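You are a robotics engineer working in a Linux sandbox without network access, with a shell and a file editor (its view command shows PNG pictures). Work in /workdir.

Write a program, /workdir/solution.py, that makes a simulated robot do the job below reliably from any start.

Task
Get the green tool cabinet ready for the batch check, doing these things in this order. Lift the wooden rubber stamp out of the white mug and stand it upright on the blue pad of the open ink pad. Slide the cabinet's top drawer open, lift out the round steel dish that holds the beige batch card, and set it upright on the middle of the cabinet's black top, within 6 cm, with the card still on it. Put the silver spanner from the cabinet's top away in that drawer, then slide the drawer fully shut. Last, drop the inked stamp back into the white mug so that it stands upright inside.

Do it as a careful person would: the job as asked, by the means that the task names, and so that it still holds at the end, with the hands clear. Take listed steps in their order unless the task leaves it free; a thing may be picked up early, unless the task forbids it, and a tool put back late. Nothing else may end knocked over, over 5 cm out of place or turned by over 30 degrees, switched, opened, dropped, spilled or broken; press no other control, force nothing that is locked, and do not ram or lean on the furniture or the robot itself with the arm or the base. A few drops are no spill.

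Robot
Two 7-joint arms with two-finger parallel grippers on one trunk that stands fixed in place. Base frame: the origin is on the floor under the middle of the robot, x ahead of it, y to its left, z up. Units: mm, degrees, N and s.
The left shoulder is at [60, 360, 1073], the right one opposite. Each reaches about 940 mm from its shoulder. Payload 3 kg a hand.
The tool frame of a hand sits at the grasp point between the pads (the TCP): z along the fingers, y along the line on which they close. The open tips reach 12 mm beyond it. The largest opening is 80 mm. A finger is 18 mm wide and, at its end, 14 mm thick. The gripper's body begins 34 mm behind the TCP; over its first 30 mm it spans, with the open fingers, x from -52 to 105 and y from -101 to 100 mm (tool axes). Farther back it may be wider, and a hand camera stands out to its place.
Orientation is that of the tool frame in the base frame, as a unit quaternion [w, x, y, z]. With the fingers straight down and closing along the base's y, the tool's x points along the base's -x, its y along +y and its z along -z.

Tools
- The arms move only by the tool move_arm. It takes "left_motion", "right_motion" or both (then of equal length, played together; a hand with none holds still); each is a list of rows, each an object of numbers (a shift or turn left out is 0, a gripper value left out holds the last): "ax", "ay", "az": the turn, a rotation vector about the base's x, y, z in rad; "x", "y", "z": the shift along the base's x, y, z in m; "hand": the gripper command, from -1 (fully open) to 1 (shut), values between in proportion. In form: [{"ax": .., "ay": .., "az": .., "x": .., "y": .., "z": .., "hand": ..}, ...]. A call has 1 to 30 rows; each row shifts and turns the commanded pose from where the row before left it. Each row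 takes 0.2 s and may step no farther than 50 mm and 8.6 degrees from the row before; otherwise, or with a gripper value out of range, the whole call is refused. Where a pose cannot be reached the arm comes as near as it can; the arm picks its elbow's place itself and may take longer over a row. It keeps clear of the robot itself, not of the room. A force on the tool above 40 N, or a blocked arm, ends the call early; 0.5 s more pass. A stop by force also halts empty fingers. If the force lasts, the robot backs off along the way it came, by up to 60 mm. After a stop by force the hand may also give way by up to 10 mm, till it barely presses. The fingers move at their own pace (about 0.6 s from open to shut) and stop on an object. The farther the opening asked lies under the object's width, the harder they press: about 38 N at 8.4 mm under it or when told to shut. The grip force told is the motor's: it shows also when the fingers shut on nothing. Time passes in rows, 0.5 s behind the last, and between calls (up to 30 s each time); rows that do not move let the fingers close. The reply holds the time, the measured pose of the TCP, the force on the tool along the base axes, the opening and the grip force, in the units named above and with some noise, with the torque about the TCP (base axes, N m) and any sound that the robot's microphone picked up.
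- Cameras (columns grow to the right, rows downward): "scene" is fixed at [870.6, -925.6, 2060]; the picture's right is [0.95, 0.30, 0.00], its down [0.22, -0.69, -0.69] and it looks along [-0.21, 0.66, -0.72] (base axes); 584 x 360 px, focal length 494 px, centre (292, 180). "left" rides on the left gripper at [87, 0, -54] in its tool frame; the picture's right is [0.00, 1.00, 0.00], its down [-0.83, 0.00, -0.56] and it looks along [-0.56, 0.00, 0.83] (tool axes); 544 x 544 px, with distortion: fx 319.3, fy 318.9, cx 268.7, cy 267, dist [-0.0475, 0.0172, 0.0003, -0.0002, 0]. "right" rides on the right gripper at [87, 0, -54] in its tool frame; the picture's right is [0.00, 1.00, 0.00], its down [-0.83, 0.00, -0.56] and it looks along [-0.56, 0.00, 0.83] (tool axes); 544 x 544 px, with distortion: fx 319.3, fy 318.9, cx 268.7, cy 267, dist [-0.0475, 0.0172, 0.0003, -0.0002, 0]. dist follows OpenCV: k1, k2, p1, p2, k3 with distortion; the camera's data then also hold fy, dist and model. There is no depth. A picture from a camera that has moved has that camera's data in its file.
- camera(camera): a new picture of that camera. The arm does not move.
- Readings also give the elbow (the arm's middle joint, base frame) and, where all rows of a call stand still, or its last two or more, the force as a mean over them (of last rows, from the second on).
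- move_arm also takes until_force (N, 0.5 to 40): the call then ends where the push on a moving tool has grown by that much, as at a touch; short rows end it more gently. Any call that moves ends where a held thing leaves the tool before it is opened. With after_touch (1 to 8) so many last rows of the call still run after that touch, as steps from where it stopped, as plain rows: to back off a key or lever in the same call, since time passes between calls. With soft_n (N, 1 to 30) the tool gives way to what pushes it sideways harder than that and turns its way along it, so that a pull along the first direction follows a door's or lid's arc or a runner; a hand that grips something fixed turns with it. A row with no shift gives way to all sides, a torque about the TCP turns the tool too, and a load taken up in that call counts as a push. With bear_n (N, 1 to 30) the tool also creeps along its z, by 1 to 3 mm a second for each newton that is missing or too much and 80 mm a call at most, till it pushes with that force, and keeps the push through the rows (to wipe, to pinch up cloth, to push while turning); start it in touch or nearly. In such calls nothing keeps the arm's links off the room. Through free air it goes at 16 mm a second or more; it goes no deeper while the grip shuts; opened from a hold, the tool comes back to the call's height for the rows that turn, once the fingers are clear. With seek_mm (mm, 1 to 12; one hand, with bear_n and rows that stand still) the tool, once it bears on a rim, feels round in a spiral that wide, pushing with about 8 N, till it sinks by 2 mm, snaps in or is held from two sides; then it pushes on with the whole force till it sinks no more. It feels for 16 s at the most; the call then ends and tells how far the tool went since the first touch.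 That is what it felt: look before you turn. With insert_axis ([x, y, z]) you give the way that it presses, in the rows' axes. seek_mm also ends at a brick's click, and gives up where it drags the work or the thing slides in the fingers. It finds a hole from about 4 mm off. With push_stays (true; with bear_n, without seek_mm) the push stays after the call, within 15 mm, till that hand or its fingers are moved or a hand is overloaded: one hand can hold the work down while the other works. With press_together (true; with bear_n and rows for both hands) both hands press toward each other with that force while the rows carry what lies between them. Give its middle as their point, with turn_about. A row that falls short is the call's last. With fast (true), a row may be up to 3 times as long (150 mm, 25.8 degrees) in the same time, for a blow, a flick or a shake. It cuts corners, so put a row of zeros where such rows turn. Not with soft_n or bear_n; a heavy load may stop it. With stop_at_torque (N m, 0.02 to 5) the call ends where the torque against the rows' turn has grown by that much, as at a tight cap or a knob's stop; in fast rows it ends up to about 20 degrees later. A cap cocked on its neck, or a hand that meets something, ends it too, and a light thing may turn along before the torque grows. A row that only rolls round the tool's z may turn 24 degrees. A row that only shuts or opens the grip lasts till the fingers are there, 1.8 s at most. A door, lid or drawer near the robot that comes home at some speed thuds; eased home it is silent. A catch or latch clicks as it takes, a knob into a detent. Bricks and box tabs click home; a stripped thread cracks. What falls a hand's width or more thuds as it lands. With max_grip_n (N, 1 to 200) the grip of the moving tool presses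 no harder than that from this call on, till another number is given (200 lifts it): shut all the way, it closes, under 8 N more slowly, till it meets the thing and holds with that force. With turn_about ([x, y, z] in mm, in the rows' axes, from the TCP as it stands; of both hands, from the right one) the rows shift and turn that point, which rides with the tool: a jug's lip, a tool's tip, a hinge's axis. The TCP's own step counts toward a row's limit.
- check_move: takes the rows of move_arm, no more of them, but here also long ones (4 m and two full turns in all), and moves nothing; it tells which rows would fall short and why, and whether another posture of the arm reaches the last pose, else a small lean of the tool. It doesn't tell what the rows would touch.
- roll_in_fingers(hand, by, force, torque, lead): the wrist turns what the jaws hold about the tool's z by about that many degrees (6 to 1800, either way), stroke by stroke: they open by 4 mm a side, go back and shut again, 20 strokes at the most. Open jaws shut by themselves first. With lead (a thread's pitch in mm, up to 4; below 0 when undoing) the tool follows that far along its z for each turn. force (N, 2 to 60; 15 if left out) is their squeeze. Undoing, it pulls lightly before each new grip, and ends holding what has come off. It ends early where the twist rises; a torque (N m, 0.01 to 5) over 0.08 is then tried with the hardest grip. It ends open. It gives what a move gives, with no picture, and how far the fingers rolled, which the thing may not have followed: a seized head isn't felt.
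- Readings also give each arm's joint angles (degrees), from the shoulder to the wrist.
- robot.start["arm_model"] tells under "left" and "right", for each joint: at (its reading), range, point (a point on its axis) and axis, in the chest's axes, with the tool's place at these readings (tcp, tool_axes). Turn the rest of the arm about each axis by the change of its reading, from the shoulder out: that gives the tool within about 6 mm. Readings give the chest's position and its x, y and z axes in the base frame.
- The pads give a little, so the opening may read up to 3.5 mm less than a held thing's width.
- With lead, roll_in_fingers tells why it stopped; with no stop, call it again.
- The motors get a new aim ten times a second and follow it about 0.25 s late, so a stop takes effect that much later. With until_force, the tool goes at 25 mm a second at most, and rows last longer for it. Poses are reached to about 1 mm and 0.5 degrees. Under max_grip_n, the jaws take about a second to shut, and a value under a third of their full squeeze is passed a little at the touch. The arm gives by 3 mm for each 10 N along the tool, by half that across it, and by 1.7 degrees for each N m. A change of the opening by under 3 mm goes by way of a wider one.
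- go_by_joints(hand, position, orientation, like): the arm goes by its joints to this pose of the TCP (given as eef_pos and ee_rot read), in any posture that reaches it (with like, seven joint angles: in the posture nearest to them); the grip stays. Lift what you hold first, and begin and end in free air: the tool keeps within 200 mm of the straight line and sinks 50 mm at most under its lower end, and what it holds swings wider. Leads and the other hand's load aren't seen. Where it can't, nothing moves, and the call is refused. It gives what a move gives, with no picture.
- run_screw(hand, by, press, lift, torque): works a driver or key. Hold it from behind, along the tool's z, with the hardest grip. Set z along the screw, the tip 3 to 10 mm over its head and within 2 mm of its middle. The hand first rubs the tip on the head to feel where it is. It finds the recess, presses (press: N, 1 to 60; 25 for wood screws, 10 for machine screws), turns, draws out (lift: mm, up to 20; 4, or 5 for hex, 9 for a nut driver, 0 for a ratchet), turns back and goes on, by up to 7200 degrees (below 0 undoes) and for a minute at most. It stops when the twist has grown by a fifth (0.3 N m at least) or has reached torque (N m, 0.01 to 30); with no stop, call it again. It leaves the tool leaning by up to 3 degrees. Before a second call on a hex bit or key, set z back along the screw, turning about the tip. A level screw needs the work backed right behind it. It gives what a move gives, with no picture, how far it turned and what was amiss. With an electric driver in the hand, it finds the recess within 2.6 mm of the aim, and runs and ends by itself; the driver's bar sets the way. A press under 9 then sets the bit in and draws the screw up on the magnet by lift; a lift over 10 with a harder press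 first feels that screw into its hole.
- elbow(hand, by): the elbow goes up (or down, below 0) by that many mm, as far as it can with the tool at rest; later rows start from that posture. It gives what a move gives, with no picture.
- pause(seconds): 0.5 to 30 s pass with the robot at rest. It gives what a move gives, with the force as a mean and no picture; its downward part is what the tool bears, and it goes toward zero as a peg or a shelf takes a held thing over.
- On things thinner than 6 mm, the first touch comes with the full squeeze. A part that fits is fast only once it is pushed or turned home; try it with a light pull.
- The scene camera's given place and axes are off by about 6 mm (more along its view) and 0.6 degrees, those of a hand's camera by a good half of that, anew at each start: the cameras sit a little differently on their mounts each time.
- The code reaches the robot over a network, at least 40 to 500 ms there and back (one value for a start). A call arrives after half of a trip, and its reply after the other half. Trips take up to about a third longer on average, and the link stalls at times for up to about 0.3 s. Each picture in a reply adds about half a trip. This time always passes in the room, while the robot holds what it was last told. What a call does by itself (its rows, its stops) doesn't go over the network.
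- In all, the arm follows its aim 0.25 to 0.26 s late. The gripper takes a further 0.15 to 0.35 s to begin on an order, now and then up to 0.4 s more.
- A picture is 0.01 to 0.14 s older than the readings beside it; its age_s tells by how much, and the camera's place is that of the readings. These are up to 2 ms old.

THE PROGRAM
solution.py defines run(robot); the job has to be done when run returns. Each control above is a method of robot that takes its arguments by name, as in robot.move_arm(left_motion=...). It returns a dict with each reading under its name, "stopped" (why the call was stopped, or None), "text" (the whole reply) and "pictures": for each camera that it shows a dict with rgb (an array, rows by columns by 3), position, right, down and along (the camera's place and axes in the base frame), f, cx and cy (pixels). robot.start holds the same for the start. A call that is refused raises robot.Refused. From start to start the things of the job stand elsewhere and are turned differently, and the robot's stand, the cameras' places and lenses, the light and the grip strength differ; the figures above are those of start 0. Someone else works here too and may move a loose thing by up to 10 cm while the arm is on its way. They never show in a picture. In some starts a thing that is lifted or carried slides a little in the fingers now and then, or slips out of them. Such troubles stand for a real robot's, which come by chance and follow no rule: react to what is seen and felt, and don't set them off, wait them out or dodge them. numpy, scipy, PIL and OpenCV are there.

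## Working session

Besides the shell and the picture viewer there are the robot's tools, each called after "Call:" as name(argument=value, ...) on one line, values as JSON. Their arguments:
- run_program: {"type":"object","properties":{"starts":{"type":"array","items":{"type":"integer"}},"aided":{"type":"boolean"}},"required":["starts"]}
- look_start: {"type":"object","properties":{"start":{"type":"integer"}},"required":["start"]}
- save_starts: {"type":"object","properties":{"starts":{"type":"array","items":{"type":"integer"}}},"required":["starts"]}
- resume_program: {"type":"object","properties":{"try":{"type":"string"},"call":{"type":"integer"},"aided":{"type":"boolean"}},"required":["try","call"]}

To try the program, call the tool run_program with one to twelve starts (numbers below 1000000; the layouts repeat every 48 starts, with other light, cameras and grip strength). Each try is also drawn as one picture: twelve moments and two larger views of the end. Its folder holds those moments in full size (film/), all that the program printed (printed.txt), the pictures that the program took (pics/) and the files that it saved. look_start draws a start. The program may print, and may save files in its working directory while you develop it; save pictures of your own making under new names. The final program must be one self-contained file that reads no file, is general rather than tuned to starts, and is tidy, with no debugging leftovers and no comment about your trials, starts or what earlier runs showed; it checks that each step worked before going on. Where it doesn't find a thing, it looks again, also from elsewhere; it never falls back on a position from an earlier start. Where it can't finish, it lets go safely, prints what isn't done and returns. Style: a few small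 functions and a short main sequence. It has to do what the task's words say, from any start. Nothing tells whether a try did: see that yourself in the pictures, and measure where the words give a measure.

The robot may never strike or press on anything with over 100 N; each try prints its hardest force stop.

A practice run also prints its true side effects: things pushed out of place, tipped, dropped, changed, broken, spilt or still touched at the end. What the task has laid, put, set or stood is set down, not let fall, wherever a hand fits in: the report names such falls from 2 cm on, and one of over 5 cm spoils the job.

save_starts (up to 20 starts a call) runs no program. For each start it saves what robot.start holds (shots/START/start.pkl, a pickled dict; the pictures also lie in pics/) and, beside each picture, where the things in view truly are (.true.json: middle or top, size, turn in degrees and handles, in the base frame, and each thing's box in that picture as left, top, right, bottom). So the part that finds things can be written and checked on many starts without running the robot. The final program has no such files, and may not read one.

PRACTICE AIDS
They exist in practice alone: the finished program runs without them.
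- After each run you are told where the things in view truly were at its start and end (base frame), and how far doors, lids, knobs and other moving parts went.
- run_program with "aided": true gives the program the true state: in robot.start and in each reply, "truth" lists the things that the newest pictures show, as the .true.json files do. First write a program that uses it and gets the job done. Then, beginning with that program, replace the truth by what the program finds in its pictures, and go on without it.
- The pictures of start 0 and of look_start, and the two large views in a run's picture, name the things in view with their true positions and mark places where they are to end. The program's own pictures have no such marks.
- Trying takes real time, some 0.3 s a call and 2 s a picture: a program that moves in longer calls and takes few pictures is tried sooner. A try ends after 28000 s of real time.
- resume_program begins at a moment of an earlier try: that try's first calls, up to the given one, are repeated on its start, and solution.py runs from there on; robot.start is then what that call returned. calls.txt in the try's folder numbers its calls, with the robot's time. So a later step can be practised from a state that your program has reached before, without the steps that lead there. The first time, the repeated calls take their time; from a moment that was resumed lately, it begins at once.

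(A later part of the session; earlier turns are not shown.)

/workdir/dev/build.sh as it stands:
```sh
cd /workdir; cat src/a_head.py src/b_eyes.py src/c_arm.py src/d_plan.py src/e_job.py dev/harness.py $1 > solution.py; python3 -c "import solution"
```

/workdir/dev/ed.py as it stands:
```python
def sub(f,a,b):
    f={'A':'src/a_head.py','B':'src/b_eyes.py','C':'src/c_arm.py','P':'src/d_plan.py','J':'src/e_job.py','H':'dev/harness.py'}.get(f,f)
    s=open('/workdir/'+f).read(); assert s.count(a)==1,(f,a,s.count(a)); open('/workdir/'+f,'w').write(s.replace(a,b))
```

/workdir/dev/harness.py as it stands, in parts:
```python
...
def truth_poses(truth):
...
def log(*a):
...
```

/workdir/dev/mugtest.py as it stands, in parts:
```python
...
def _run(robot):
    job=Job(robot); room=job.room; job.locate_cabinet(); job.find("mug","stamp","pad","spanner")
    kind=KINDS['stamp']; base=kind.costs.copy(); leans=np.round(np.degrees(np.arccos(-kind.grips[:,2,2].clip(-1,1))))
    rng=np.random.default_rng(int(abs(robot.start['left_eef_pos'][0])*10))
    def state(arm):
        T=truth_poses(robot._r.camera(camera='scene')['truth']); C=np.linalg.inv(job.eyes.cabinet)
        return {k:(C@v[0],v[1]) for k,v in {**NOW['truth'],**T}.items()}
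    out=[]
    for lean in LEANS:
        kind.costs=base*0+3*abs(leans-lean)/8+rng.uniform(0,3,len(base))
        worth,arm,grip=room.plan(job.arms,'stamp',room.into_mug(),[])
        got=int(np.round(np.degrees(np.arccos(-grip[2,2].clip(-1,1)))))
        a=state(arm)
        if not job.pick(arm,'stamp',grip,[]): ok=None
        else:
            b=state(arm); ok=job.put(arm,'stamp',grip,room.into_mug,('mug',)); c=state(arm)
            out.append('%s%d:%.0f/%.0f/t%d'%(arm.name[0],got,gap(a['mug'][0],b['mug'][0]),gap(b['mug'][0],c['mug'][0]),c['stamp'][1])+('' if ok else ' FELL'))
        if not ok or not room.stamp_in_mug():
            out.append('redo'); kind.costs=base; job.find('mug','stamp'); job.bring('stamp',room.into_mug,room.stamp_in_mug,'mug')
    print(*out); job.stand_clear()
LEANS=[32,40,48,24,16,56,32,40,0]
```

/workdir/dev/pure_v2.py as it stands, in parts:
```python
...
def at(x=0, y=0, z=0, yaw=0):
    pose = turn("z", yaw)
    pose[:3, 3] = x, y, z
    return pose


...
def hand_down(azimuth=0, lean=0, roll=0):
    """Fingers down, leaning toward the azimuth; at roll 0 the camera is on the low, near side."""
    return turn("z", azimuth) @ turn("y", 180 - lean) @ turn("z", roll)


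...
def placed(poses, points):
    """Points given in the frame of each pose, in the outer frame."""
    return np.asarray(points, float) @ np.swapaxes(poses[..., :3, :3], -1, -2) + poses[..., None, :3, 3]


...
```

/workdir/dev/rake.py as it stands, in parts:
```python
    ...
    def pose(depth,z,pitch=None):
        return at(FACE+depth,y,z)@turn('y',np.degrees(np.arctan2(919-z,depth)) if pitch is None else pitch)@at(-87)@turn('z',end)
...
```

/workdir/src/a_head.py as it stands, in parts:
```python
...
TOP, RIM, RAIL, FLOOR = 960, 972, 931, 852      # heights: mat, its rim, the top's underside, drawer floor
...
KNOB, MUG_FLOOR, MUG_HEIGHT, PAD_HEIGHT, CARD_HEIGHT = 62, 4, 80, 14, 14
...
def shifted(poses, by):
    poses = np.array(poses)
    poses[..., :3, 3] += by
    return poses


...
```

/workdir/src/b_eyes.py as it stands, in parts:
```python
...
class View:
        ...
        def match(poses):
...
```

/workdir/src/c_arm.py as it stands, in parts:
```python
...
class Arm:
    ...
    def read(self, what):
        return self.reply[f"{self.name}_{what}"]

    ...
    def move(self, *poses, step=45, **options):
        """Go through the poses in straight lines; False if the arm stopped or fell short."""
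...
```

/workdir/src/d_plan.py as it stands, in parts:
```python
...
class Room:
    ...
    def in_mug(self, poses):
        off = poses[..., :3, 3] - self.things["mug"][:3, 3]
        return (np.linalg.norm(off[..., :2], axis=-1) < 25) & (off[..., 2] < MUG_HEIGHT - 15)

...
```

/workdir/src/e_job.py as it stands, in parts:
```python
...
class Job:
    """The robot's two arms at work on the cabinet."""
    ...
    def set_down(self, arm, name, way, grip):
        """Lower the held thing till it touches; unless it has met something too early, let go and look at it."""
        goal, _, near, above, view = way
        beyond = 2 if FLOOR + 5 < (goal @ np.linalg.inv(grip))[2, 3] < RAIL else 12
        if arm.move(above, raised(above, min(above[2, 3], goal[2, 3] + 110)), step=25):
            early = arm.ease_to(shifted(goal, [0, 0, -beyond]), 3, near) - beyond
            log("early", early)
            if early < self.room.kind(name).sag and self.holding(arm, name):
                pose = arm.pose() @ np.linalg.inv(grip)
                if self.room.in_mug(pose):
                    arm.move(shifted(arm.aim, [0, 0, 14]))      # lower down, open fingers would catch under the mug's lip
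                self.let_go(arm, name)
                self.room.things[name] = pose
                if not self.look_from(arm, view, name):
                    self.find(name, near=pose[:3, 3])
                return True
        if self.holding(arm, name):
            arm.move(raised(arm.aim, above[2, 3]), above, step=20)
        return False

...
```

```bash
cd /workdir; python - <<'EOF'
import sys; sys.path.insert(0,'dev')
from ed import sub
sub('B','''pose[2, 3] == TOP + MUG_FLOOR:''','''np.isclose(pose[2, 3], TOP + MUG_FLOOR):''')
EOF
grep -n -E "^(17[0-9]|18[0-9]|19[0-9]|20[0-9]) " runs/037_start500/calls.txt | tr '\n' ';'
cat > solution.py <<'EOF'
import numpy as np, cv2
from scipy.spatial.transform import Rotation
H="right"
def show(tag, r):
    if H+"_ee_rot" in r:
        print(tag, r[H+"_eef_pos"], "F", r[H+"_wrist_force"], "open", r[H+"_opening"], r["stopped"] and "STOP", end=" ")
    if tag == "pic":
        print(*[(t["name"][-3:], t["centre"], t["tilt"], t["yaw"]) for t in r.get("truth", []) if t["name"] in ("enamel mug", "rubber stamp")])
def run(robot):
    show("s", robot.start); show("pic", robot.camera(camera=H))
    for _ in range(13):
        show("dn", robot.move_arm(right_motion=[{"z": -0.0035}]*2, until_force=3))
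        show("pic", robot.camera(camera=H))
EOF
```

```text
170:170 293.0 s camera;171:171 293.5 s camera;172:172 296.5 s move_arm;173:173 296.8 s camera;174:174 299.7 s move_arm;175:175 300.1 s camera;176:176 302.1 s move_arm;177:177 307.5 s move_arm;178:178 308.6 s move_arm;179:179 310.2 s move_arm;180:180 311.7 s move_arm;181:181 313.1 s move_arm;182:182 313.5 s camera;183:183 314.6 s camera;184:184 315.1 s camera;185:185 317.4 s move_arm;186:186 318.6 s move_arm;187:187 323.2 s go_by_joints;188:188 324.5 s move_arm;189:189 324.9 s camera;190:190 328.1 s move_arm;191:191 331.1 s move_arm;192:192 333.1 s move_arm;193:193 334.5 s move_arm;194:194 336.0 s move_arm;195:195 338.2 s move_arm;196:196 338.6 s camera;197:197 339.1 s camera;198:198 342.0 s move_arm;199:199 342.4 s camera;200:200 345.6 s move_arm;201:201 346.0 s camera;202:202 348.3 s move_arm;203:203 353.3 s move_arm;204:204 354.5 s move_arm;205:205 356.0 s move_arm;206:206 357.2 s move_arm;207:207 358.5 s move_arm;208:208 358.9 s camera;209:209 360.2 s camera;
```

Call:
resume_program(try="037_start500", call=202, aided=true)

```text
start 500: the program ran to its end; ended at 372 s after 27 calls; force stops 0; side effects: stamp is still touched; picture: runs/038_start500/film.png
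truly, at the start (base frame, mm): rubber stamp middle [898.0, -49.0, 1003.0], turned 45.0 degrees; ink pad top [815.0, 306.0, 974.0], turned 101.0 degrees; top tool cabinet drawer middle [756.0, 49.0, 872.0], slid to 0.0 (shut 0.0, open 375.0); tool cabinet top top [826.0, 119.0, 960.0], turned -45.0 degrees; spanner middle [583.0, 160.0, 964.0], turned 121.0 degrees; enamel mug middle [909.0, -39.0, 1000.0], turned 45.0 degrees
truly, at the end (base frame, mm): rubber stamp middle [893.0, -40.0, 1004.0], turned 46.0 degrees; ink pad top [815.0, 306.0, 974.0], turned 101.0 degrees; top tool cabinet drawer middle [756.0, 49.0, 872.0], slid to 0.0 (shut 0.0, open 375.0); tool cabinet top top [826.0, 119.0, 960.0], turned -45.0 degrees; spanner middle [583.0, 160.0, 964.0], turned 121.0 degrees; enamel mug middle [904.0, -31.0, 1000.0], turned 45.0 degrees; second tool cabinet drawer middle [756.0, 49.0, 779.0], slid to 0.0 (shut 0.0, open 375.0); ink pad middle [779.0, 298.0, 968.0], turned 101.0 degrees; third tool cabinet drawer middle [756.0, 49.0, 685.0], slid to 0.0 (shut 0.0, open 375.0)
truly, parts that move: top tool cabinet drawer slides from 0 (shut) to 375 (open) mm: 0 at the start, 0 to 0 on the way, 0 at the end; second tool cabinet drawer slides from 0 (shut) to 375 (open) mm: 0 at the start, 0 to 0 on the way, 0 at the end; third tool cabinet drawer slides from 0 (shut) to 375 (open) mm: 0 at the start, 0 to 0 on the way, 0 at the end
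s [894.8, -40.4, 1125.3] F [0.2, -0.1, 0.1] open 29.8 None ('amp', [892.0, -41.0, 1093.0], 2, 46.0) ('mug', [904.0, -32.0, 1000.0], 0, 45.0)
dn [895.4, -38.6, 1119.3] F [-0.6, 0.3, -0.5] open 29.8 None ('amp', [893.0, -40.0, 1087.0], 2, 46.0) ('mug', [904.0, -32.0, 1000.0], 0, 45.0)
dn [894.5, -38.5, 1112.0] F [-0.1, 0.3, -0.9] open 29.8 None ('amp', [892.0, -40.0, 1080.0], 2, 46.0) ('mug', [904.0, -32.0, 1000.0], 0, 45.0)
dn [895.6, -39.3, 1105.2] F [-0.3, 0.1, 0.3] open 29.8 None ('amp', [893.0, -41.0, 1073.0], 2, 46.0) ('mug', [904.0, -32.0, 1000.0], 0, 45.0)
dn [894.8, -39.3, 1098.5] F [-1.3, -0.9, -0.5] open 29.8 None ('amp', [892.0, -41.0, 1066.0], 2, 46.0) ('mug', [904.0, -32.0, 1000.0], 0, 45.0)
dn [894.8, -39.3, 1090.6] F [-0.4, 0.3, 0.0] open 29.8 None ('amp', [892.0, -41.0, 1059.0], 2, 46.0) ('mug', [904.0, -31.0, 1000.0], 0, 45.0)
dn [895.0, -38.7, 1083.6] F [-1.4, -0.1, -0.9] open 29.8 None ('amp', [892.0, -40.0, 1052.0], 2, 46.0) ('mug', [904.0, -31.0, 1000.0], 0, 45.0)
dn [895.0, -38.9, 1076.1] F [-0.2, 0.3, -0.3] open 29.8 None ('amp', [892.0, -40.0, 1044.0], 2, 46.0) ('mug', [904.0, -31.0, 1000.0], 0, 45.0)
dn [895.2, -38.7, 1069.2] F [-0.6, -0.6, -0.2] open 29.8 None ('amp', [893.0, -40.0, 1037.0], 2, 46.0) ('mug', [904.0, -31.0, 1000.0], 0, 45.0)
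dn [895.3, -38.6, 1062.4] F [0.4, -0.2, 0.0] open 29.8 None ('amp', [893.0, -40.0, 1030.0], 2, 46.0) ('mug', [904.0, -31.0, 1000.0], 0, 45.0)
dn [895.8, -38.7, 1056.1] F [-0.1, 1.0, -1.5] open 29.8 None ('amp', [893.0, -40.0, 1024.0], 2, 46.0) ('mug', [904.0, -31.0, 1000.0], 0, 45.0)
dn [894.8, -38.1, 1049.8] F [-0.6, 0.1, -0.5] open 29.8 None ('amp', [892.0, -39.0, 1017.0], 2, 46.0) ('mug', [904.0, -31.0, 1000.0], 0, 45.0)
dn [895.1, -39.0, 1041.6] F [0.0, -0.4, -0.7] open 29.8 None ('amp', [892.0, -40.0, 1010.0], 2, 46.0) ('mug', [904.0, -31.0, 1000.0], 0, 45.0)
dn [895.4, -38.8, 1036.3] F [-0.3, -0.6, 0.9] open 29.6 None ('amp', [893.0, -40.0, 1004.0], 2, 46.0) ('mug', [904.0, -31.0, 1000.0], 0, 45.0)
```

```bash
cd /workdir; cat > solution.py <<'EOF'
import numpy as np, cv2
H="right"
def show(tag, r):
    if H+"_ee_rot" in r:
        print(tag, r[H+"_eef_pos"], r[H+"_ee_rot"], "F", r[H+"_wrist_force"], "open", r[H+"_opening"], r["stopped"] and "STOP", end=" ")
    if tag == "pic":
        print(*[(t["name"][-3:], t["centre"], t["tilt"], t["yaw"]) for t in r.get("truth", []) if t["name"] in ("enamel mug", "rubber stamp")])
def run(robot):
    show("s", robot.start); show("pic", robot.camera(camera=H))
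    show("up", robot.move_arm(right_motion=[{"z": 0.014}])); show("pic", robot.camera(camera=H))
    show("open", robot.move_arm(right_motion=[{"hand": 0.1}])); show("pic", robot.camera(camera=H))
    for _ in range(3):
        show("up", robot.move_arm(right_motion=[{"z": 0.01}])); show("pic", robot.camera(camera=H))
EOF
```

```text
(no output)
```

Call:
resume_program(try="037_start500", call=203, aided=true)

```text
start 500: the program ran to its end; ended at 362 s after 11 calls; force stops 0; side effects: none; picture: runs/039_start500/film.png
truly, at the start (base frame, mm): rubber stamp middle [898.0, -49.0, 1003.0], turned 45.0 degrees; ink pad top [815.0, 306.0, 974.0], turned 101.0 degrees; top tool cabinet drawer middle [756.0, 49.0, 872.0], slid to 0.0 (shut 0.0, open 375.0); tool cabinet top top [826.0, 119.0, 960.0], turned -45.0 degrees; spanner middle [583.0, 160.0, 964.0], turned 121.0 degrees; enamel mug middle [909.0, -39.0, 1000.0], turned 45.0 degrees
truly, at the end (base frame, mm): rubber stamp middle [893.0, -39.0, 1003.0], turned 46.0 degrees; ink pad top [815.0, 306.0, 974.0], turned 101.0 degrees; top tool cabinet drawer middle [756.0, 49.0, 872.0], slid to 0.0 (shut 0.0, open 375.0); spanner middle [583.0, 160.0, 964.0], turned 121.0 degrees; enamel mug middle [903.0, -31.0, 1000.0], turned 45.0 degrees; second tool cabinet drawer middle [756.0, 49.0, 779.0], slid to 0.0 (shut 0.0, open 375.0); ink pad middle [779.0, 298.0, 968.0], turned 101.0 degrees; third tool cabinet drawer middle [756.0, 49.0, 685.0], slid to 0.0 (shut 0.0, open 375.0)
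truly, parts that move: top tool cabinet drawer slides from 0 (shut) to 375 (open) mm: 0 at the start, 0 to 0 on the way, 0 at the end; second tool cabinet drawer slides from 0 (shut) to 375 (open) mm: 0 at the start, 0 to 0 on the way, 0 at the end; third tool cabinet drawer slides from 0 (shut) to 375 (open) mm: 0 at the start, 0 to 0 on the way, 0 at the end
s [896.8, -39.6, 1035.7] [0.347, -0.247, 0.899, 0.099] F [0.2, -0.1, 0.1] open 29.7 STOP ('amp', [894.0, -41.0, 1004.0], 1, 46.0) ('mug', [903.0, -32.0, 1000.0], 0, 44.0)
up [896.8, -38.4, 1049.0] [0.347, -0.247, 0.899, 0.099] F [-0.6, 0.2, -0.7] open 29.7 None ('amp', [893.0, -40.0, 1018.0], 1, 46.0) ('mug', [903.0, -32.0, 1000.0], 0, 44.0)
open [896.8, -38.4, 1049.6] [0.346, -0.247, 0.9, 0.098] F [0.1, -0.2, 0.1] open 35.6 None ('amp', [893.0, -39.0, 1003.0], 0, 46.0) ('mug', [903.0, -31.0, 1000.0], 0, 45.0)
up [896.9, -38.3, 1059.2] [0.346, -0.247, 0.9, 0.098] F [0.2, 0.7, -0.2] open 35.6 None ('amp', [893.0, -39.0, 1003.0], 0, 46.0) ('mug', [903.0, -31.0, 1000.0], 0, 45.0)
up [895.7, -37.9, 1069.2] [0.346, -0.247, 0.9, 0.098] F [-0.8, -0.1, 0.1] open 35.6 None ('amp', [893.0, -39.0, 1003.0], 0, 46.0) ('mug', [903.0, -31.0, 1000.0], 0, 45.0)
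up [896.5, -38.9, 1079.8] [0.345, -0.247, 0.9, 0.097] F [0.6, -0.1, 0.0] open 35.6 None ('amp', [893.0, -39.0, 1003.0], 0, 46.0) ('mug', [903.0, -31.0, 1000.0], 0, 45.0)
```

```bash
cd /workdir; cat > /tmp/cl.py <<'EOF'
import sys; sys.path.insert(0,'/workdir/dev')
import numpy as np, importlib.util
from pure_v2 import at, hand_down, placed
def fing(op):
    zs=np.arange(11,-34,-1.); th=np.interp(-zs,[-11,6,16,26,34],[14.5,14.5,20,26,26])
    return np.array([[x,op/2+t,z] for x in np.arange(-9,10,3) for z,t in zip(zs,th)]+[[x,y,-34] for x in (-20,20) for y in range(0,60,5)])
def clear(P):
    r=np.hypot(P[:,0],P[:,1]); z=P[:,2]
    bead=np.hypot(r-40.5,z-77.5)-2.7; wall=np.where((z<77.5),39-r,99)
    return min(bead.min(),wall.min())
for lean in range(0,57,8):
    row=[]
    for dx in (0,2,4,6,8):
        c=lambda op,h0,h1:min(clear(placed(at(z=66+h)@hand_down(0,lean)@at(-dx,0,-6.5),fing(op))) for h in np.arange(h0,h1,1.))
        row.append('dx%d pick38 %.1f shut %.1f rel14 %.1f'%(dx,c(38,0,30),c(29.5,0,30),c(36,14,40)))
    print(lean,'now',min(lean/5,6),' | '.join(row))
EOF
python /tmp/cl.py
```

```text
0 now 0.0 dx0 pick38 2.9 shut 6.5 rel14 4.1 | dx2 pick38 2.4 shut 6.0 rel14 3.5 | dx4 pick38 1.8 shut 5.3 rel14 2.8 | dx6 pick38 1.1 shut 4.6 rel14 2.0 | dx8 pick38 0.2 shut 3.8 rel14 1.1
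8 now 1.6 dx0 pick38 1.8 shut 5.3 rel14 3.9 | dx2 pick38 2.4 shut 5.9 rel14 3.3 | dx4 pick38 1.7 shut 5.6 rel14 2.6 | dx6 pick38 0.9 shut 4.7 rel14 1.8 | dx8 pick38 0.1 shut 3.7 rel14 0.9
16 now 3.2 dx0 pick38 0.4 shut 3.7 rel14 3.9 | dx2 pick38 1.2 shut 4.6 rel14 3.3 | dx4 pick38 1.6 shut 5.4 rel14 2.8 | dx6 pick38 0.8 shut 4.6 rel14 2.3 | dx8 pick38 -0.0 shut 3.7 rel14 1.9
24 now 4.8 dx0 pick38 -1.3 shut 1.8 rel14 4.1 | dx2 pick38 -0.3 shut 2.9 rel14 3.9 | dx4 pick38 0.7 shut 4.0 rel14 3.7 | dx6 pick38 0.9 shut 4.7 rel14 3.6 | dx8 pick38 0.1 shut 3.8 rel14 3.7
32 now 6 dx0 pick38 -2.2 shut -0.3 rel14 4.0 | dx2 pick38 -2.0 shut 0.9 rel14 4.6 | dx4 pick38 -0.8 shut 2.2 rel14 4.7 | dx6 pick38 0.2 shut 3.4 rel14 4.7 | dx8 pick38 0.3 shut 4.1 rel14 4.6
40 now 6 dx0 pick38 -5.5 shut -2.4 rel14 3.7 | dx2 pick38 -3.2 shut -1.4 rel14 4.4 | dx4 pick38 -2.3 shut -0.0 rel14 4.9 | dx6 pick38 -1.4 shut 1.4 rel14 5.0 | dx8 pick38 -0.1 shut 2.7 rel14 5.0
48 now 6 dx0 pick38 -9.7 shut -6.2 rel14 3.2 | dx2 pick38 -7.3 shut -3.6 rel14 4.1 | dx4 pick38 -4.9 shut -2.3 rel14 4.8 | dx6 pick38 -2.6 shut -1.0 rel14 5.1 | dx8 pick38 -1.9 shut 0.6 rel14 5.0
56 now 6 dx0 pick38 -31.9 shut -31.9 rel14 1.5 | dx2 pick38 -31.2 shut -31.2 rel14 3.1 | dx4 pick38 -30.5 shut -30.5 rel14 4.5 | dx6 pick38 -29.8 shut -29.8 rel14 5.1 | dx8 pick38 -3.6 shut -1.9 rel14 5.1
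```

```bash
cd /workdir; python - <<'EOF'
import sys; sys.path.insert(0,'dev')
from ed import sub
sub('J','''        beyond = 2 if FLOOR + 5 < (goal @ np.linalg.inv(grip))[2, 3] < RAIL else 12
''','''        place = goal @ np.linalg.inv(grip)
        beyond = 2 if FLOOR + 5 < place[2, 3] < RAIL else 12
        if self.room.in_mug(place):                     # any lower, the fingers could catch under the mug's lip
            goal, beyond = shifted(goal, [0, 0, 14]), 0
''')
sub('J','''                if self.room.in_mug(pose):
                    arm.move(shifted(arm.aim, [0, 0, 14]))      # lower down, open fingers would catch under the mug's lip
''','')
s=open('dev/mugtest.py').read()
s=s.replace("3*abs(leans-lean)/8+rng","12*abs(leans-lean)/8+rng").replace("LEANS=[32,40,48,24,16,56,32,40,0]","LEANS=[32,40,48,24,32,56,40,48,8]")
s=s.replace("        a=state(arm)\n","        a=state(arm); log('plan TEST',got)\n")
open('dev/mugtest.py','w').write(s)
EOF
sed -n 122,146p src/e_job.py; sh dev/build.sh dev/mugtest.py
```

```text
            elif change(above, arm.aim) < 20 or not left:
                return way, grip
            if not self.carry(arm, name, above):
                return None

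    def set_down(self, arm, name, way, grip):
        """Lower the held thing till it touches; unless it has met something too early, let go and look at it."""
        goal, _, near, above, view = way
        place = goal @ np.linalg.inv(grip)
        beyond = 2 if FLOOR + 5 < place[2, 3] < RAIL else 12
        if self.room.in_mug(place):                     # any lower, the fingers could catch under the mug's lip
            goal, beyond = shifted(goal, [0, 0, 14]), 0
        if arm.move(above, raised(above, min(above[2, 3], goal[2, 3] + 110)), step=25):
            early = arm.ease_to(shifted(goal, [0, 0, -beyond]), 3, near) - beyond
            log("early", early)
            if early < self.room.kind(name).sag and self.holding(arm, name):
                pose = arm.pose() @ np.linalg.inv(grip)
                self.let_go(arm, name)
                self.room.things[name] = pose
                if not self.look_from(arm, view, name):
                    self.find(name, near=pose[:3, 3])
                return True
        if self.holding(arm, name):
            arm.move(raised(arm.aim, above[2, 3]), above, step=20)
        return False
```

Call:
run_program(starts=[497,500,493,494,499,502], aided=true)

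```text
start 497: the program ran to its end; ended at 454 s after 286 calls; force stops 0; side effects: none; picture: runs/040_start497/film.png
truly, at the start (base frame, mm): rubber stamp middle [714.0, -200.0, 1003.0], turned 0.0 degrees; ink pad top [718.0, 246.0, 974.0], turned -101.0 degrees; top tool cabinet drawer middle [719.0, 0.0, 872.0], slid to 0.0 (shut 0.0, open 375.0); tool cabinet top top [818.0, 0.0, 960.0], turned -90.0 degrees; spanner middle [637.0, -9.0, 964.0], turned -109.0 degrees; enamel mug middle [729.0, -200.0, 1000.0], turned 0.0 degrees
truly, at the end (base frame, mm): rubber stamp middle [707.0, -209.0, 1003.0], turned -152.0 degrees; ink pad top [718.0, 246.0, 974.0], turned -101.0 degrees; top tool cabinet drawer middle [719.0, 0.0, 872.0], slid to 0.0 (shut 0.0, open 375.0); tool cabinet top top [818.0, 0.0, 960.0], turned -90.0 degrees; spanner middle [637.0, -9.0, 964.0], turned -109.0 degrees; enamel mug middle [725.0, -208.0, 1000.0], turned -4.0 degrees
truly, parts that move: top tool cabinet drawer slides from 0 (shut) to 375 (open) mm: 0 at the start, 0 to 0 on the way, 0 at the end; second tool cabinet drawer slides from 0 (shut) to 375 (open) mm: 0 at the start, 0 to 0 on the way, 0 at the end; third tool cabinet drawer slides from 0 (shut) to 375 (open) mm: 0 at the start, 0 to 0 on the way, 0 at the end
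r32:1/1/t0 r40:0/2/t0 l48:1/3/t89 FELL redo redo r32:2/1/t0 r48:2/0/t0 redo r40:4/1/t0 redo redo

start 500: the program ran to its end; ended at 410 s after 236 calls; force stops 0; side effects: none; picture: runs/040_start500/film.png
truly, at the start (base frame, mm): rubber stamp middle [898.0, -49.0, 1003.0], turned 45.0 degrees; ink pad top [815.0, 306.0, 974.0], turned 101.0 degrees; top tool cabinet drawer middle [756.0, 49.0, 872.0], slid to 0.0 (shut 0.0, open 375.0); tool cabinet top top [826.0, 119.0, 960.0], turned -45.0 degrees; spanner middle [583.0, 160.0, 964.0], turned 121.0 degrees; enamel mug middle [909.0, -39.0, 1000.0], turned 45.0 degrees
truly, at the end (base frame, mm): rubber stamp middle [890.0, -40.0, 1003.0], turned -64.0 degrees; ink pad top [815.0, 306.0, 974.0], turned 101.0 degrees; top tool cabinet drawer middle [756.0, 49.0, 872.0], slid to 0.0 (shut 0.0, open 375.0); tool cabinet top top [826.0, 119.0, 960.0], turned -45.0 degrees; spanner middle [583.0, 160.0, 964.0], turned 121.0 degrees; enamel mug middle [900.0, -33.0, 1000.0], turned 37.0 degrees
truly, parts that move: top tool cabinet drawer slides from 0 (shut) to 375 (open) mm: 0 at the start, 0 to 0 on the way, 0 at the end; second tool cabinet drawer slides from 0 (shut) to 375 (open) mm: 0 at the start, 0 to 0 on the way, 0 at the end; third tool cabinet drawer slides from 0 (shut) to 375 (open) mm: 0 at the start, 0 to 0 on the way, 0 at the end
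r40:1/0/t0 r40:0/1/t0 r48:3/0/t0 r40:2/5/t0 r40:3/0/t0 r48:2/12/t0 r40:1/3/t0 r48:1/3/t0 r40:1/1/t0

start 493: the program ran to its end; ended at 454 s after 267 calls; force stops 0; side effects: none; picture: runs/040_start493/film.png
truly, at the start (base frame, mm): rubber stamp middle [850.0, -191.0, 1003.0], turned 0.0 degrees; ink pad top [862.0, 254.0, 974.0], turned -25.0 degrees; top tool cabinet drawer middle [819.0, 50.0, 872.0], slid to 0.0 (shut 0.0, open 375.0); tool cabinet top top [918.0, 50.0, 960.0], turned -90.0 degrees; spanner middle [790.0, 46.0, 964.0], turned -63.0 degrees; enamel mug middle [865.0, -191.0, 1000.0], turned 0.0 degrees
truly, at the end (base frame, mm): rubber stamp middle [869.0, -188.0, 1003.0], turned 179.0 degrees; ink pad top [862.0, 254.0, 974.0], turned -25.0 degrees; top tool cabinet drawer middle [819.0, 50.0, 872.0], slid to 0.0 (shut 0.0, open 375.0); tool cabinet top top [918.0, 50.0, 960.0], turned -90.0 degrees; spanner middle [790.0, 46.0, 964.0], turned -63.0 degrees; enamel mug middle [881.0, -192.0, 1000.0], turned -12.0 degrees; rubber mallet middle [470.0, -728.0, 929.0], turned 85.0 degrees
truly, parts that move: top tool cabinet drawer slides from 0 (shut) to 375 (open) mm: 0 at the start, 0 to 0 on the way, 0 at the end; second tool cabinet drawer slides from 0 (shut) to 375 (open) mm: 0 at the start, 0 to 0 on the way, 0 at the end; third tool cabinet drawer slides from 0 (shut) to 375 (open) mm: 0 at the start, 0 to 0 on the way, 0 at the end; fourth tool cabinet drawer slides from 0 (shut) to 375 (open) mm: 0 at the start, 0 to 0 on the way, 0 at the end
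redo redo redo r24:1/0/t0 r32:1/0/t0 r48:1/1/t0 r40:3/0/t0 r48:3/0/t89 FELL redo r24:1/0/t0

start 494: the program ran to its end; ended at 557 s after 359 calls; force stops 0; side effects: none; picture: runs/040_start494/film.png
truly, at the start (base frame, mm): rubber stamp middle [750.0, -199.0, 1003.0], turned 0.0 degrees; ink pad top [889.0, 229.0, 974.0], turned -178.0 degrees; top tool cabinet drawer middle [719.0, -50.0, 872.0], slid to 0.0 (shut 0.0, open 375.0); tool cabinet top top [818.0, -50.0, 960.0], turned -90.0 degrees; spanner middle [635.0, -58.0, 964.0], turned 99.0 degrees; enamel mug middle [765.0, -199.0, 1000.0], turned 0.0 degrees; ink pad middle [890.0, 193.0, 968.0], turned -178.0 degrees
truly, at the end (base frame, mm): rubber stamp middle [751.0, -201.0, 1003.0], turned -3.0 degrees; ink pad top [889.0, 229.0, 974.0], turned -178.0 degrees; top tool cabinet drawer middle [719.0, -50.0, 872.0], slid to 0.0 (shut 0.0, open 375.0); tool cabinet top top [818.0, -50.0, 960.0], turned -90.0 degrees; spanner middle [635.0, -58.0, 964.0], turned 99.0 degrees; enamel mug middle [765.0, -201.0, 1000.0], turned 0.0 degrees
truly, parts that move: top tool cabinet drawer slides from 0 (shut) to 375 (open) mm: 0 at the start, 0 to 0 on the way, 0 at the end; second tool cabinet drawer slides from 0 (shut) to 375 (open) mm: 0 at the start, 0 to 0 on the way, 0 at the end; third tool cabinet drawer slides from 0 (shut) to 375 (open) mm: 0 at the start, 0 to 0 on the way, 0 at the end; fourth tool cabinet drawer slides from 0 (shut) to 375 (open) mm: 0 at the start, 0 to 0 on the way, 0 at the end
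r32:0/3/t0 r40:1/1/t0 r48:2/0/t0 r24:0/1/t0 r32:3/0/t0 r48:3/0/t0 FELL redo l40:1/2/t0 r48:4/0/t0 redo r8:0/6/t0

start 499: the program ran to its end; ended at 424 s after 243 calls; force stops 0; side effects: none; picture: runs/040_start499/film.png
truly, at the start (base frame, mm): rubber stamp middle [791.0, 340.0, 1003.0], turned 45.0 degrees; ink pad top [705.0, 738.0, 974.0], turned 117.0 degrees; top tool cabinet drawer middle [685.0, 402.0, 872.0], slid to 0.0 (shut 0.0, open 375.0); tool cabinet top top [755.0, 472.0, 960.0], turned -45.0 degrees; spanner middle [668.0, 527.0, 964.0], turned 41.0 degrees; enamel mug middle [802.0, 351.0, 1000.0], turned 45.0 degrees
truly, at the end (base frame, mm): rubber stamp middle [793.0, 356.0, 1003.0], turned -136.0 degrees; ink pad top [705.0, 738.0, 974.0], turned 117.0 degrees; top tool cabinet drawer middle [685.0, 402.0, 872.0], slid to 0.0 (shut 0.0, open 375.0); tool cabinet top top [755.0, 472.0, 960.0], turned -45.0 degrees; spanner middle [668.0, 527.0, 964.0], turned 41.0 degrees; enamel mug middle [806.0, 364.0, 1000.0], turned 44.0 degrees
truly, parts that move: top tool cabinet drawer slides from 0 (shut) to 375 (open) mm: 0 at the start, 0 to 0 on the way, 0 at the end; second tool cabinet drawer slides from 0 (shut) to 375 (open) mm: 0 at the start, 0 to 0 on the way, 0 at the end; third tool cabinet drawer slides from 0 (shut) to 375 (open) mm: 0 at the start, 0 to 0 on the way, 0 at the end
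l32:2/0/t0 l40:0/1/t0 l48:1/7/t0 redo redo l32:0/1/t0 l48:3/1/t0 redo redo redo

start 502: the program ran to its end; ended at 584 s after 320 calls; force stops 0; side effects: none; picture: runs/040_start502/film.png
truly, at the start (base frame, mm): rubber stamp middle [820.0, 312.0, 1003.0], turned 45.0 degrees; ink pad top [606.0, 658.0, 974.0], turned -114.0 degrees; top tool cabinet drawer middle [685.0, 402.0, 872.0], slid to 0.0 (shut 0.0, open 375.0); tool cabinet top top [755.0, 472.0, 960.0], turned -45.0 degrees; spanner middle [639.0, 412.0, 964.0], turned 153.0 degrees; enamel mug middle [830.0, 322.0, 1000.0], turned 45.0 degrees
truly, at the end (base frame, mm): rubber stamp middle [841.0, 313.0, 1003.0], turned 136.0 degrees; ink pad top [606.0, 658.0, 974.0], turned -114.0 degrees; top tool cabinet drawer middle [685.0, 402.0, 872.0], slid to 0.0 (shut 0.0, open 375.0); tool cabinet top top [755.0, 472.0, 960.0], turned -45.0 degrees; spanner middle [639.0, 412.0, 964.0], turned 153.0 degrees; enamel mug middle [851.0, 325.0, 1000.0], turned 46.0 degrees; ink pad middle [639.0, 643.0, 968.0], turned -114.0 degrees
truly, parts that move: top tool cabinet drawer slides from 0 (shut) to 375 (open) mm: 0 at the start, 0 to 0 on the way, 0 at the end; second tool cabinet drawer slides from 0 (shut) to 375 (open) mm: 0 at the start, 0 to 0 on the way, 0 at the end; third tool cabinet drawer slides from 0 (shut) to 375 (open) mm: 0 at the start, 0 to 0 on the way, 0 at the end
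l32:0/2/t0 l40:4/6/t0 l48:1/0/t0 redo l32:1/1/t0 l48:2/2/t0 redo l40:4/1/t0 l48:1/0/t0 redo l16:1/1/t0
```

```bash
cd /workdir; cat > /tmp/seg.py <<'EOF'
import sys,re
run,idx=sys.argv[1],int(sys.argv[2]); lim=int(sys.argv[3]) if len(sys.argv)>3 else 40
seg=open(f'runs/{run}/log.txt').read().split('plan TEST')[idx]
L=[re.sub(r' q \[.*?\]','',l)[:170] for l in seg.split('\n') if not re.match(r'   see (pad|spanner)|#\d+ camera',l)]
print('==',run,idx); print('\n'.join(L[:lim]))
EOF
python /tmp/seg.py 040_start493 1 16;  python /tmp/seg.py 040_start499 4 18; python /tmp/seg.py 040_start499 8 18; python /tmp/seg.py 040_start500 6 32
```

```text
== 040_start493 1
 32
#6 10.2 L go_b 0  [-420.2  516.1 1349.9] F [-1 -1  0] w 79.9
#7 11.5 R move 1  [-421.7 -610.1 1349.7] F [0 0 0] w 38.1
#8 14.4 R go_b 0  [-121.1 -237.6 1220.2] F [ 0  0 -1] w 38.1
#9 15.6 R move 2  [-121.4 -237.6 1140. ] F [0 0 1] w 38.1
   see mug 0.54 [ -66 -239  960] y24 err [ 1.  -0.5 -0. ]
   see stamp! 1.07 [ -64 -238  964] y0 err [ 2.2  0.1 -0. ]
#11 19.6 R move 7  [ -62.6 -238.1 1059.6] F [ 0 -1  0] w 38.1
#12 21.9 R move 9 4 [ -61.6 -238.4 1042.9] F [0 0 0] w 38.1 stopped in row 8 (right hand): touch
#13 23.1 R move 1  [ -61.5 -238.7 1043.4] F [-1  1  0] w 32.2
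#14 24.8 R move 5 4 [ -62.5 -237.9 1034.7] F [-1  0  0] w 33.0
#15 26.1 R move 1  [ -62.5 -237.9 1034.9] F [0 0 0] w 30.0
#16 28.2 R move 7  [ -62.7 -238.2 1117.7] F [-1  0  0] w 0.2 stopped in row 7 (right hand): the held thing left the tool; the commanded pose is now the measured one
      off [-0.5  0.1 -7. ] lean 32
#17 29.5 R move 1  [ -62.7 -238.1 1117.8] F [-1  0  0] w 36.1
#18 30.4 R move 1  [ -62.7 -238.1 1117.8] F [0 0 0] w 36.1
== 040_start499 4
 24
#113 223.8 L move 1  [ -59.5 -114.7 1137.9] F [0 0 0] w 38.3
#114 225.0 L move 2  [ -78.9  -94.2 1218.8] F [0 1 0] w 38.3
#115 226.9 L go_b 0  [-105.9 -117.5 1219.9] F [0 0 0] w 38.3
#116 228.0 L move 2  [ -82.3 -142.3 1138.5] F [-1  0  1] w 38.3
   see mug 0.61 [ -57 -118  960] y0 err [ 2.3 -0.7  0. ]
   see stamp! 1.14 [ -54 -115  964] y0 err [ 2. -0.  0.]
#118 231.2 L move 6  [ -53.3 -114.1 1057.5] F [0 0 1] w 38.3
#119 233.3 L move 9 4 [ -52.3 -113.9 1048.1] F [0 0 1] w 38.3 stopped in row 7 (left hand): touch
#120 235.0 L move 1  [ -52.4 -113.9 1048. ] F [ 0 -1 -1] w 36.4
#121 236.3 L move 3  [ -52.4 -113.  1098.8] F [0 0 0] w 36.4
#122 237.8 L move 3  [ -71.2  -95.1 1219.6] F [0 1 0] w 36.4
#123 239.5 L go_b 0  [-289.5 -108.6 1370.8] F [0 0 0] w 36.4
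   see mug 0.63 [ -57 -120  960] y0 err [ 0.3 -1.9  0. ]
   see stamp! 0.94 [ -54 -119  964] y0 err [ 0.5 -2.4  0. ]
#125 242.4 L go_b 0  [-259.6    0.2 1369.9] F [0 0 0] w 36.4
   see mug! 0.63 [ -57 -121  960] y0 err [ 0.8 -2.4  0. ]
   see stamp! 1.00 [ -54 -119  964] y0 err [ 0.4 -2.4  0. ]
== 040_start499 8
 48
#198 369.0 L move 1  [-259.5    0.1 1369.8] F [ 0 -2  1] w 38.1
#199 374.1 L go_b 0  [-149.   -58.4 1219.9] F [0 1 0] w 38.1
#200 375.9 L move 2  [-150.3  -57.7 1140.3] F [0 0 0] w 38.1
   see mug 0.58 [ -54 -112  960] y0 err [3.3 0.9 0. ]
   see stamp! 1.15 [ -52 -109  964] y0 err [3.4 1.1 0. ]
#202 379.4 L move 9  [ -52.6 -108.4 1060.2] F [-1  1  0] w 38.1
#203 381.2 L move 9 4 [ -53.3 -109.3 1049.8] F [0 0 0] w 38.1 stopped in row 5 (left hand): touch
#204 382.7 L move 1  [ -53.3 -109.3 1049.9] F [0 0 0] w 36.3
#205 384.0 L move 3  [ -52.6 -110.1 1100. ] F [0 0 0] w 36.3
#206 385.3 L move 3  [ -54.  -109.4 1220.1] F [0 0 0] w 36.3
#207 391.3 L go_b 0  [-287.7 -109.5 1370.9] F [0 0 1] w 36.3
   see mug 0.63 [ -55 -113  960] y0 err [ 0. -2.  0.]
   see stamp! 0.86 [ -53 -110  964] y0 err [ 0.  -1.7  0. ]
#209 394.3 L go_b 0  [-260.5    0.1 1371.3] F [ 0  0 -1] w 36.3
   see mug! 0.64 [ -55 -113  960] y0 err [ 0.1 -2.3  0. ]
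   see stamp! 1.00 [ -54 -110  964] y0 err [-1.  -2.2  0. ]

== 040_start500 6
 48
#114 227.3 R move 1  [-141.4 -127.1 1139.7] F [ 0 -1 -1] w 38.0
#115 228.6 R move 2  [-143.4 -126.7 1218.8] F [ 1 -1 -1] w 38.0
#116 230.4 R go_b 0  [-171.2 -143.1 1219.9] F [0 1 1] w 38.0
#117 231.6 R move 2  [-171.7 -142.8 1138.8] F [-2  0  0] w 38.0
   see mug 0.62 [ -68 -172  960] y0 err [-2.4  0.5 -0. ]
   see stamp! 1.17 [ -67 -171  964] y0 err [-1.2  0.6 -0. ]
#119 235.5 R move 9  [ -68.4 -169.2 1059.6] F [0 0 1] w 38.0
#120 238.4 R move 9 4 [ -67.1 -171.5 1039.2] F [ 0 -1  0] w 37.9 stopped in row 9 (right hand): touch
#121 240.3 R move 1  [ -66.6 -171.  1039.5] F [-1  0 -2] w 32.5
#122 242.4 R move 4 4 [ -67.8 -170.4 1037.5] F [0 0 0] w 32.5 stopped in row 4 (right hand): touch
#123 243.9 R move 1  [ -67.8 -170.5 1037.5] F [ 1  0 -1] w 29.7
#124 246.2 R move 7  [ -67.8 -171.2 1124.7] F [ 1  0 -1] w 29.7
   held stamp! 0.94 [ -68 -171 1053] y-15 err [-0.5  0.1  1.7]
#126 249.9 R move 6  [ -72.   -21.9 1137.4] F [ 0  0 -1] w 29.7
   held stamp! 0.96 [ -72  -24 1065] y-45 err [-1.  -0.3  0.5]
   see mug! 0.72 [ -67 -168  960] y-1 err [-0.1  3.1 -0. ]
#128 253.4 R move 6  [ -66.5 -168.9 1125.3] F [0 0 1] w 29.6
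   held stamp! 0.96 [ -68 -170 1052] y-44 err [-0.9 -0.3  0.4]
#130 256.0 R move 3  [ -67.7 -167.1 1125.2] F [-1  0  0] w 29.6
#131 260.7 R move 18 3 [ -63.9 -168.2 1051.7] F [0 1 0] w 29.3
early 2.1453448769324424
#132 262.2 R move 1  [ -63.9 -168.2 1051.6] F [ 0  0 -1] w 36.5
#133 263.5 R move 2  [ -66.  -167.5 1098. ] F [ 0  0 -2] w 36.5
#134 265.1 R move 3  [-121.9  -74.6 1142.1] F [1 1 0] w 36.5
   see mug 0.62 [ -72 -158  960] y-3 err [-1.2  1.6 -0. ]
   see stamp! 1.12 [ -69 -160  964] y0 err [-0.8  0.3  0. ]
```

```bash
cd /workdir; grep -n -E "left the|slid|thud|heard" runs/040_start*/log.txt | sed -E 's/ q \[[^]]*\]//' | cut -c1-230
```

```text
runs/040_start493/log.txt:24:#16 28.2 R move 7  [ -62.7 -238.2 1117.7] F [-1  0  0] w 0.2 stopped in row 7 (right hand): the held thing left the tool; the commanded pose is now the measured one
runs/040_start493/log.txt:252:#158 285.5 R move 12  [-115.3 -144.1 1148.2] F [ 0  2 -1] w 0.0 stopped in row 12 (right hand): the held thing left the tool; the commanded pose is now the measured one
runs/040_start497/log.txt:105:#64 117.8 L move 5  [-101.4 -205.9 1125.6] F [ 0  0 -1] w 0.0 heard: thud stopped in row 5 (left hand): the held thing left the tool; the commanded pose is now the measured one
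```

```bash
cd /workdir; python /tmp/seg.py 040_start494 6 60 | tail -45; cat >> dev/mugtest.py <<'EOF'
_sd=Job.set_down
def _s(self,arm,name,way,grip):
    calls=self.robot; trail=[]; C=np.linalg.inv(self.eyes.cabinet)
    def peek(tag):
        T=truth_poses(calls._r.camera(camera='scene')['truth'])
        if 'mug' not in T: T=truth_poses(calls._r.camera(camera=arm.name)['truth'])
        if 'mug' in T: trail.append('%s %s t%d'%(tag,np.round((C@T['mug'][0])[:2,3]).astype(int),T['mug'][1]))
    g,e=arm.grip,arm.ease_to
    def gg(o): r=g(o); peek('open'); return r
    def ee(*a): peek('above'); r=e(*a); peek('down'); return r
    arm.grip,arm.ease_to=gg,ee
    try: return _sd(self,arm,name,way,grip)
    finally: del arm.grip,arm.ease_to; peek('away'); log('plan TRAIL',*trail)
Job.set_down=_s
LEANS=[40,48,40,48,40,48,32,16,0,48,40,48]
EOF
sh dev/build.sh dev/mugtest.py
```

```text
      off [ -7.1  44.3 -16.9] lean 48
   held stamp! 0.72 [ -68 -164 1061] y-51 t9 err [-1.5 10.1  1.2] WRONG true [ -66 -174 1060] y13 tilt 2
   see mug! 0.00 [ -65 -148  960] y-2 err [ 3.1 -1.1  0. ]
#123 224.4 R move 12  [ -67.7 -166.1 1138.6] F [ 0  0 -1] w 28.8 right hand out of reach, approached as far as the arm can: row 1 (row 1: joint 1 at its end (1 is at the 
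      off [  72.7 -166.8  -70.3] lean 58
   held stamp! 0.79 [ -69 -155 1065] y-52 t8 err [-0.3  9.5 -0.1] WRONG true [ -69 -165 1065] y15 tilt 2
   see mug! 0.00 [ -67 -148  960] y-2 err [ 1.4 -1.4  0. ]
#125 225.9 R move 12  [ -70.5 -161.  1144.7] F [ 1  0 -1] w 28.8 right hand out of reach, approached as far as the arm can: row 1 (row 1: joint 1 at its end (1 is at the 
      off [  71.  -159.5 -132.5] lean 57
   held stamp! 0.78 [ -68 -155 1071] y-49 t6 err [3.6 5.3 1.2] WRONG true [ -72 -160 1070] y15 tilt 2
   see mug! 0.00 [ -67 -148  960] y-3 err [ 1.2 -1.6  0. ]
   held stamp! 0.77 [ -69 -156 1071] y-50 t4 err [ 3.1  4.1 -0.3] WRONG true [ -72 -160 1071] y15 tilt 2
#128 228.3 R move 8  [ -78.7 -112.2 1139.8] F [ 0  1 -2] w 28.8 right hand out of reach, approached as far as the arm can: row 2 (row 2: joint 1 at its end (1 is at the s
      off [  48.7 -110.4    5.8] lean 52
   held stamp! 0.79 [ -76 -111 1065] y-41 t4 err [ 4.3  1.7 -1.2]
   see mug! 0.21 [ -69 -147  960] y0 err [-0.1 -0.4  0. ]
#130 230.9 R move 6  [-119.1   -5.1 1205.2] F [ 0  0 -1] w 28.8
   held stamp! 0.70 [-123  -10 1128] y68 t3 err [ 2.6  2.  -3.5] true [-126  -12 1131] y68 t7 tilt 6
   see mug! 0.64 [ -70 -146  960] y0 err [-1.2  0.7  0. ]
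#132 233.0 R move 30  [-114.6  -10.7 1196.9] F [0 0 0] w 28.8 right hand out of reach, approached as far as the arm can: row 3 (row 3: joint 1 at its end (1 is at the sho
      off [-43.5 133.8  65.3] lean 47
   held stamp! 0.72 [-121  -14 1116] y54 t4 err [-1.8  2.2 -6.8] WRONG true [-119  -17 1123] y54 t6 tilt 6
   see mug 0.63 [ -70 -146  960] y0 err [-1.   0.5  0. ]
#134 234.8 R move 8  [-114.1  -12.5 1195.4] F [ 1  0 -1] w 28.8 right hand out of reach, approached as far as the arm can: row 1 (row 1: joint 1 at its end (1 is at the s
      off [-44.5 137.   60.7] lean 47
   held stamp! 0.72 [-120  -15 1115] y53 t4 err [ 0.7  0.4 -6.3] WRONG true [-121  -16 1121] y54 t5 tilt 5
   see mug 0.64 [ -70 -146  960] y0 err [-1.  1.  0.]
#136 236.6 R move 30  [-114.1  -12.3 1195.4] F [ 1 -1  0] w 28.8 right hand out of reach, approached as far as the arm can: row 1 (row 1: joint 1 at its end (1 is at the 
      off [-42.5 131.1  60.7] lean 47
   held stamp! 0.74 [-120  -14 1112] y53 err [ 1.3  1.5 -9.6] WRONG true [-121  -16 1121] y54 t5 tilt 5
   see mug 0.64 [ -69 -146  960] y0 err [-0.9  0.9  0. ]
#138 238.5 R move 30  [-114.1  -12.3 1195.4] F [0 1 1] w 28.8 right hand out of reach, approached as far as the arm can: row 1 (row 1: joint 1 at its end (1 is at the sho
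      off [-41.  130.3  57.5] lean 46
   held stamp! 0.74 [-119  -14 1111] y53 err [ 1.3  1.5 -9.9] WRONG true [-121  -16 1121] y54 t5 tilt 5
   see mug 0.64 [ -70 -146  960] y0 err [-1.   0.9  0. ]
#140 243.1 R move 21  [ -87.3 -107.4 1154.5] F [-1  0  0] w 28.7 right hand out of reach, approached as far as the arm can: row 15 (row 15: joint 2, 7 at its end (1 is at
      off [-14.3  35.   16.4] lean 46
#141 244.2 R move 7  [ -87.4 -106.2 1137.6] F [ 0 -1  0] w 28.7 right hand out of reach, approached as far as the arm can: row 2 (row 2: joint 2, 7 at its end (1 is at th
      off [-14.4  36.2  -0.5] lean 46
   held stamp! 0.68 [ -82 -116 1062] y46 t9 err [ 2.  -4.9 -1.2] WRONG true [ -84 -111 1063] y165 t3 tilt 5
#143 245.8 R move 30  [ -87.9 -104.8 1137.5] F [-1  0  0] w 28.7 right hand out of reach, approached as far as the arm can: row 1 (row 1: joint 2, 7 at its end (1 is at t
      off [  -3.8 -107.   -13.3] lean 52
   held stamp! 0.71 [ -86 -111 1059] y164 err [-1.9  0.9 -4.5] true [ -84 -111 1063] y165 t5 tilt 5
   see mug! 0.10 [-194   -9  960] y99 err [-125.4  138.1    0. ]
#145 247.4 R move 8  [ -91.3 -108.  1140.3] F [ 0 -1 -1] w 28.7 right hand out of reach, approached as far as the arm can: row 1 (row 1: joint 2, 7 at its end (1 is at th
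```

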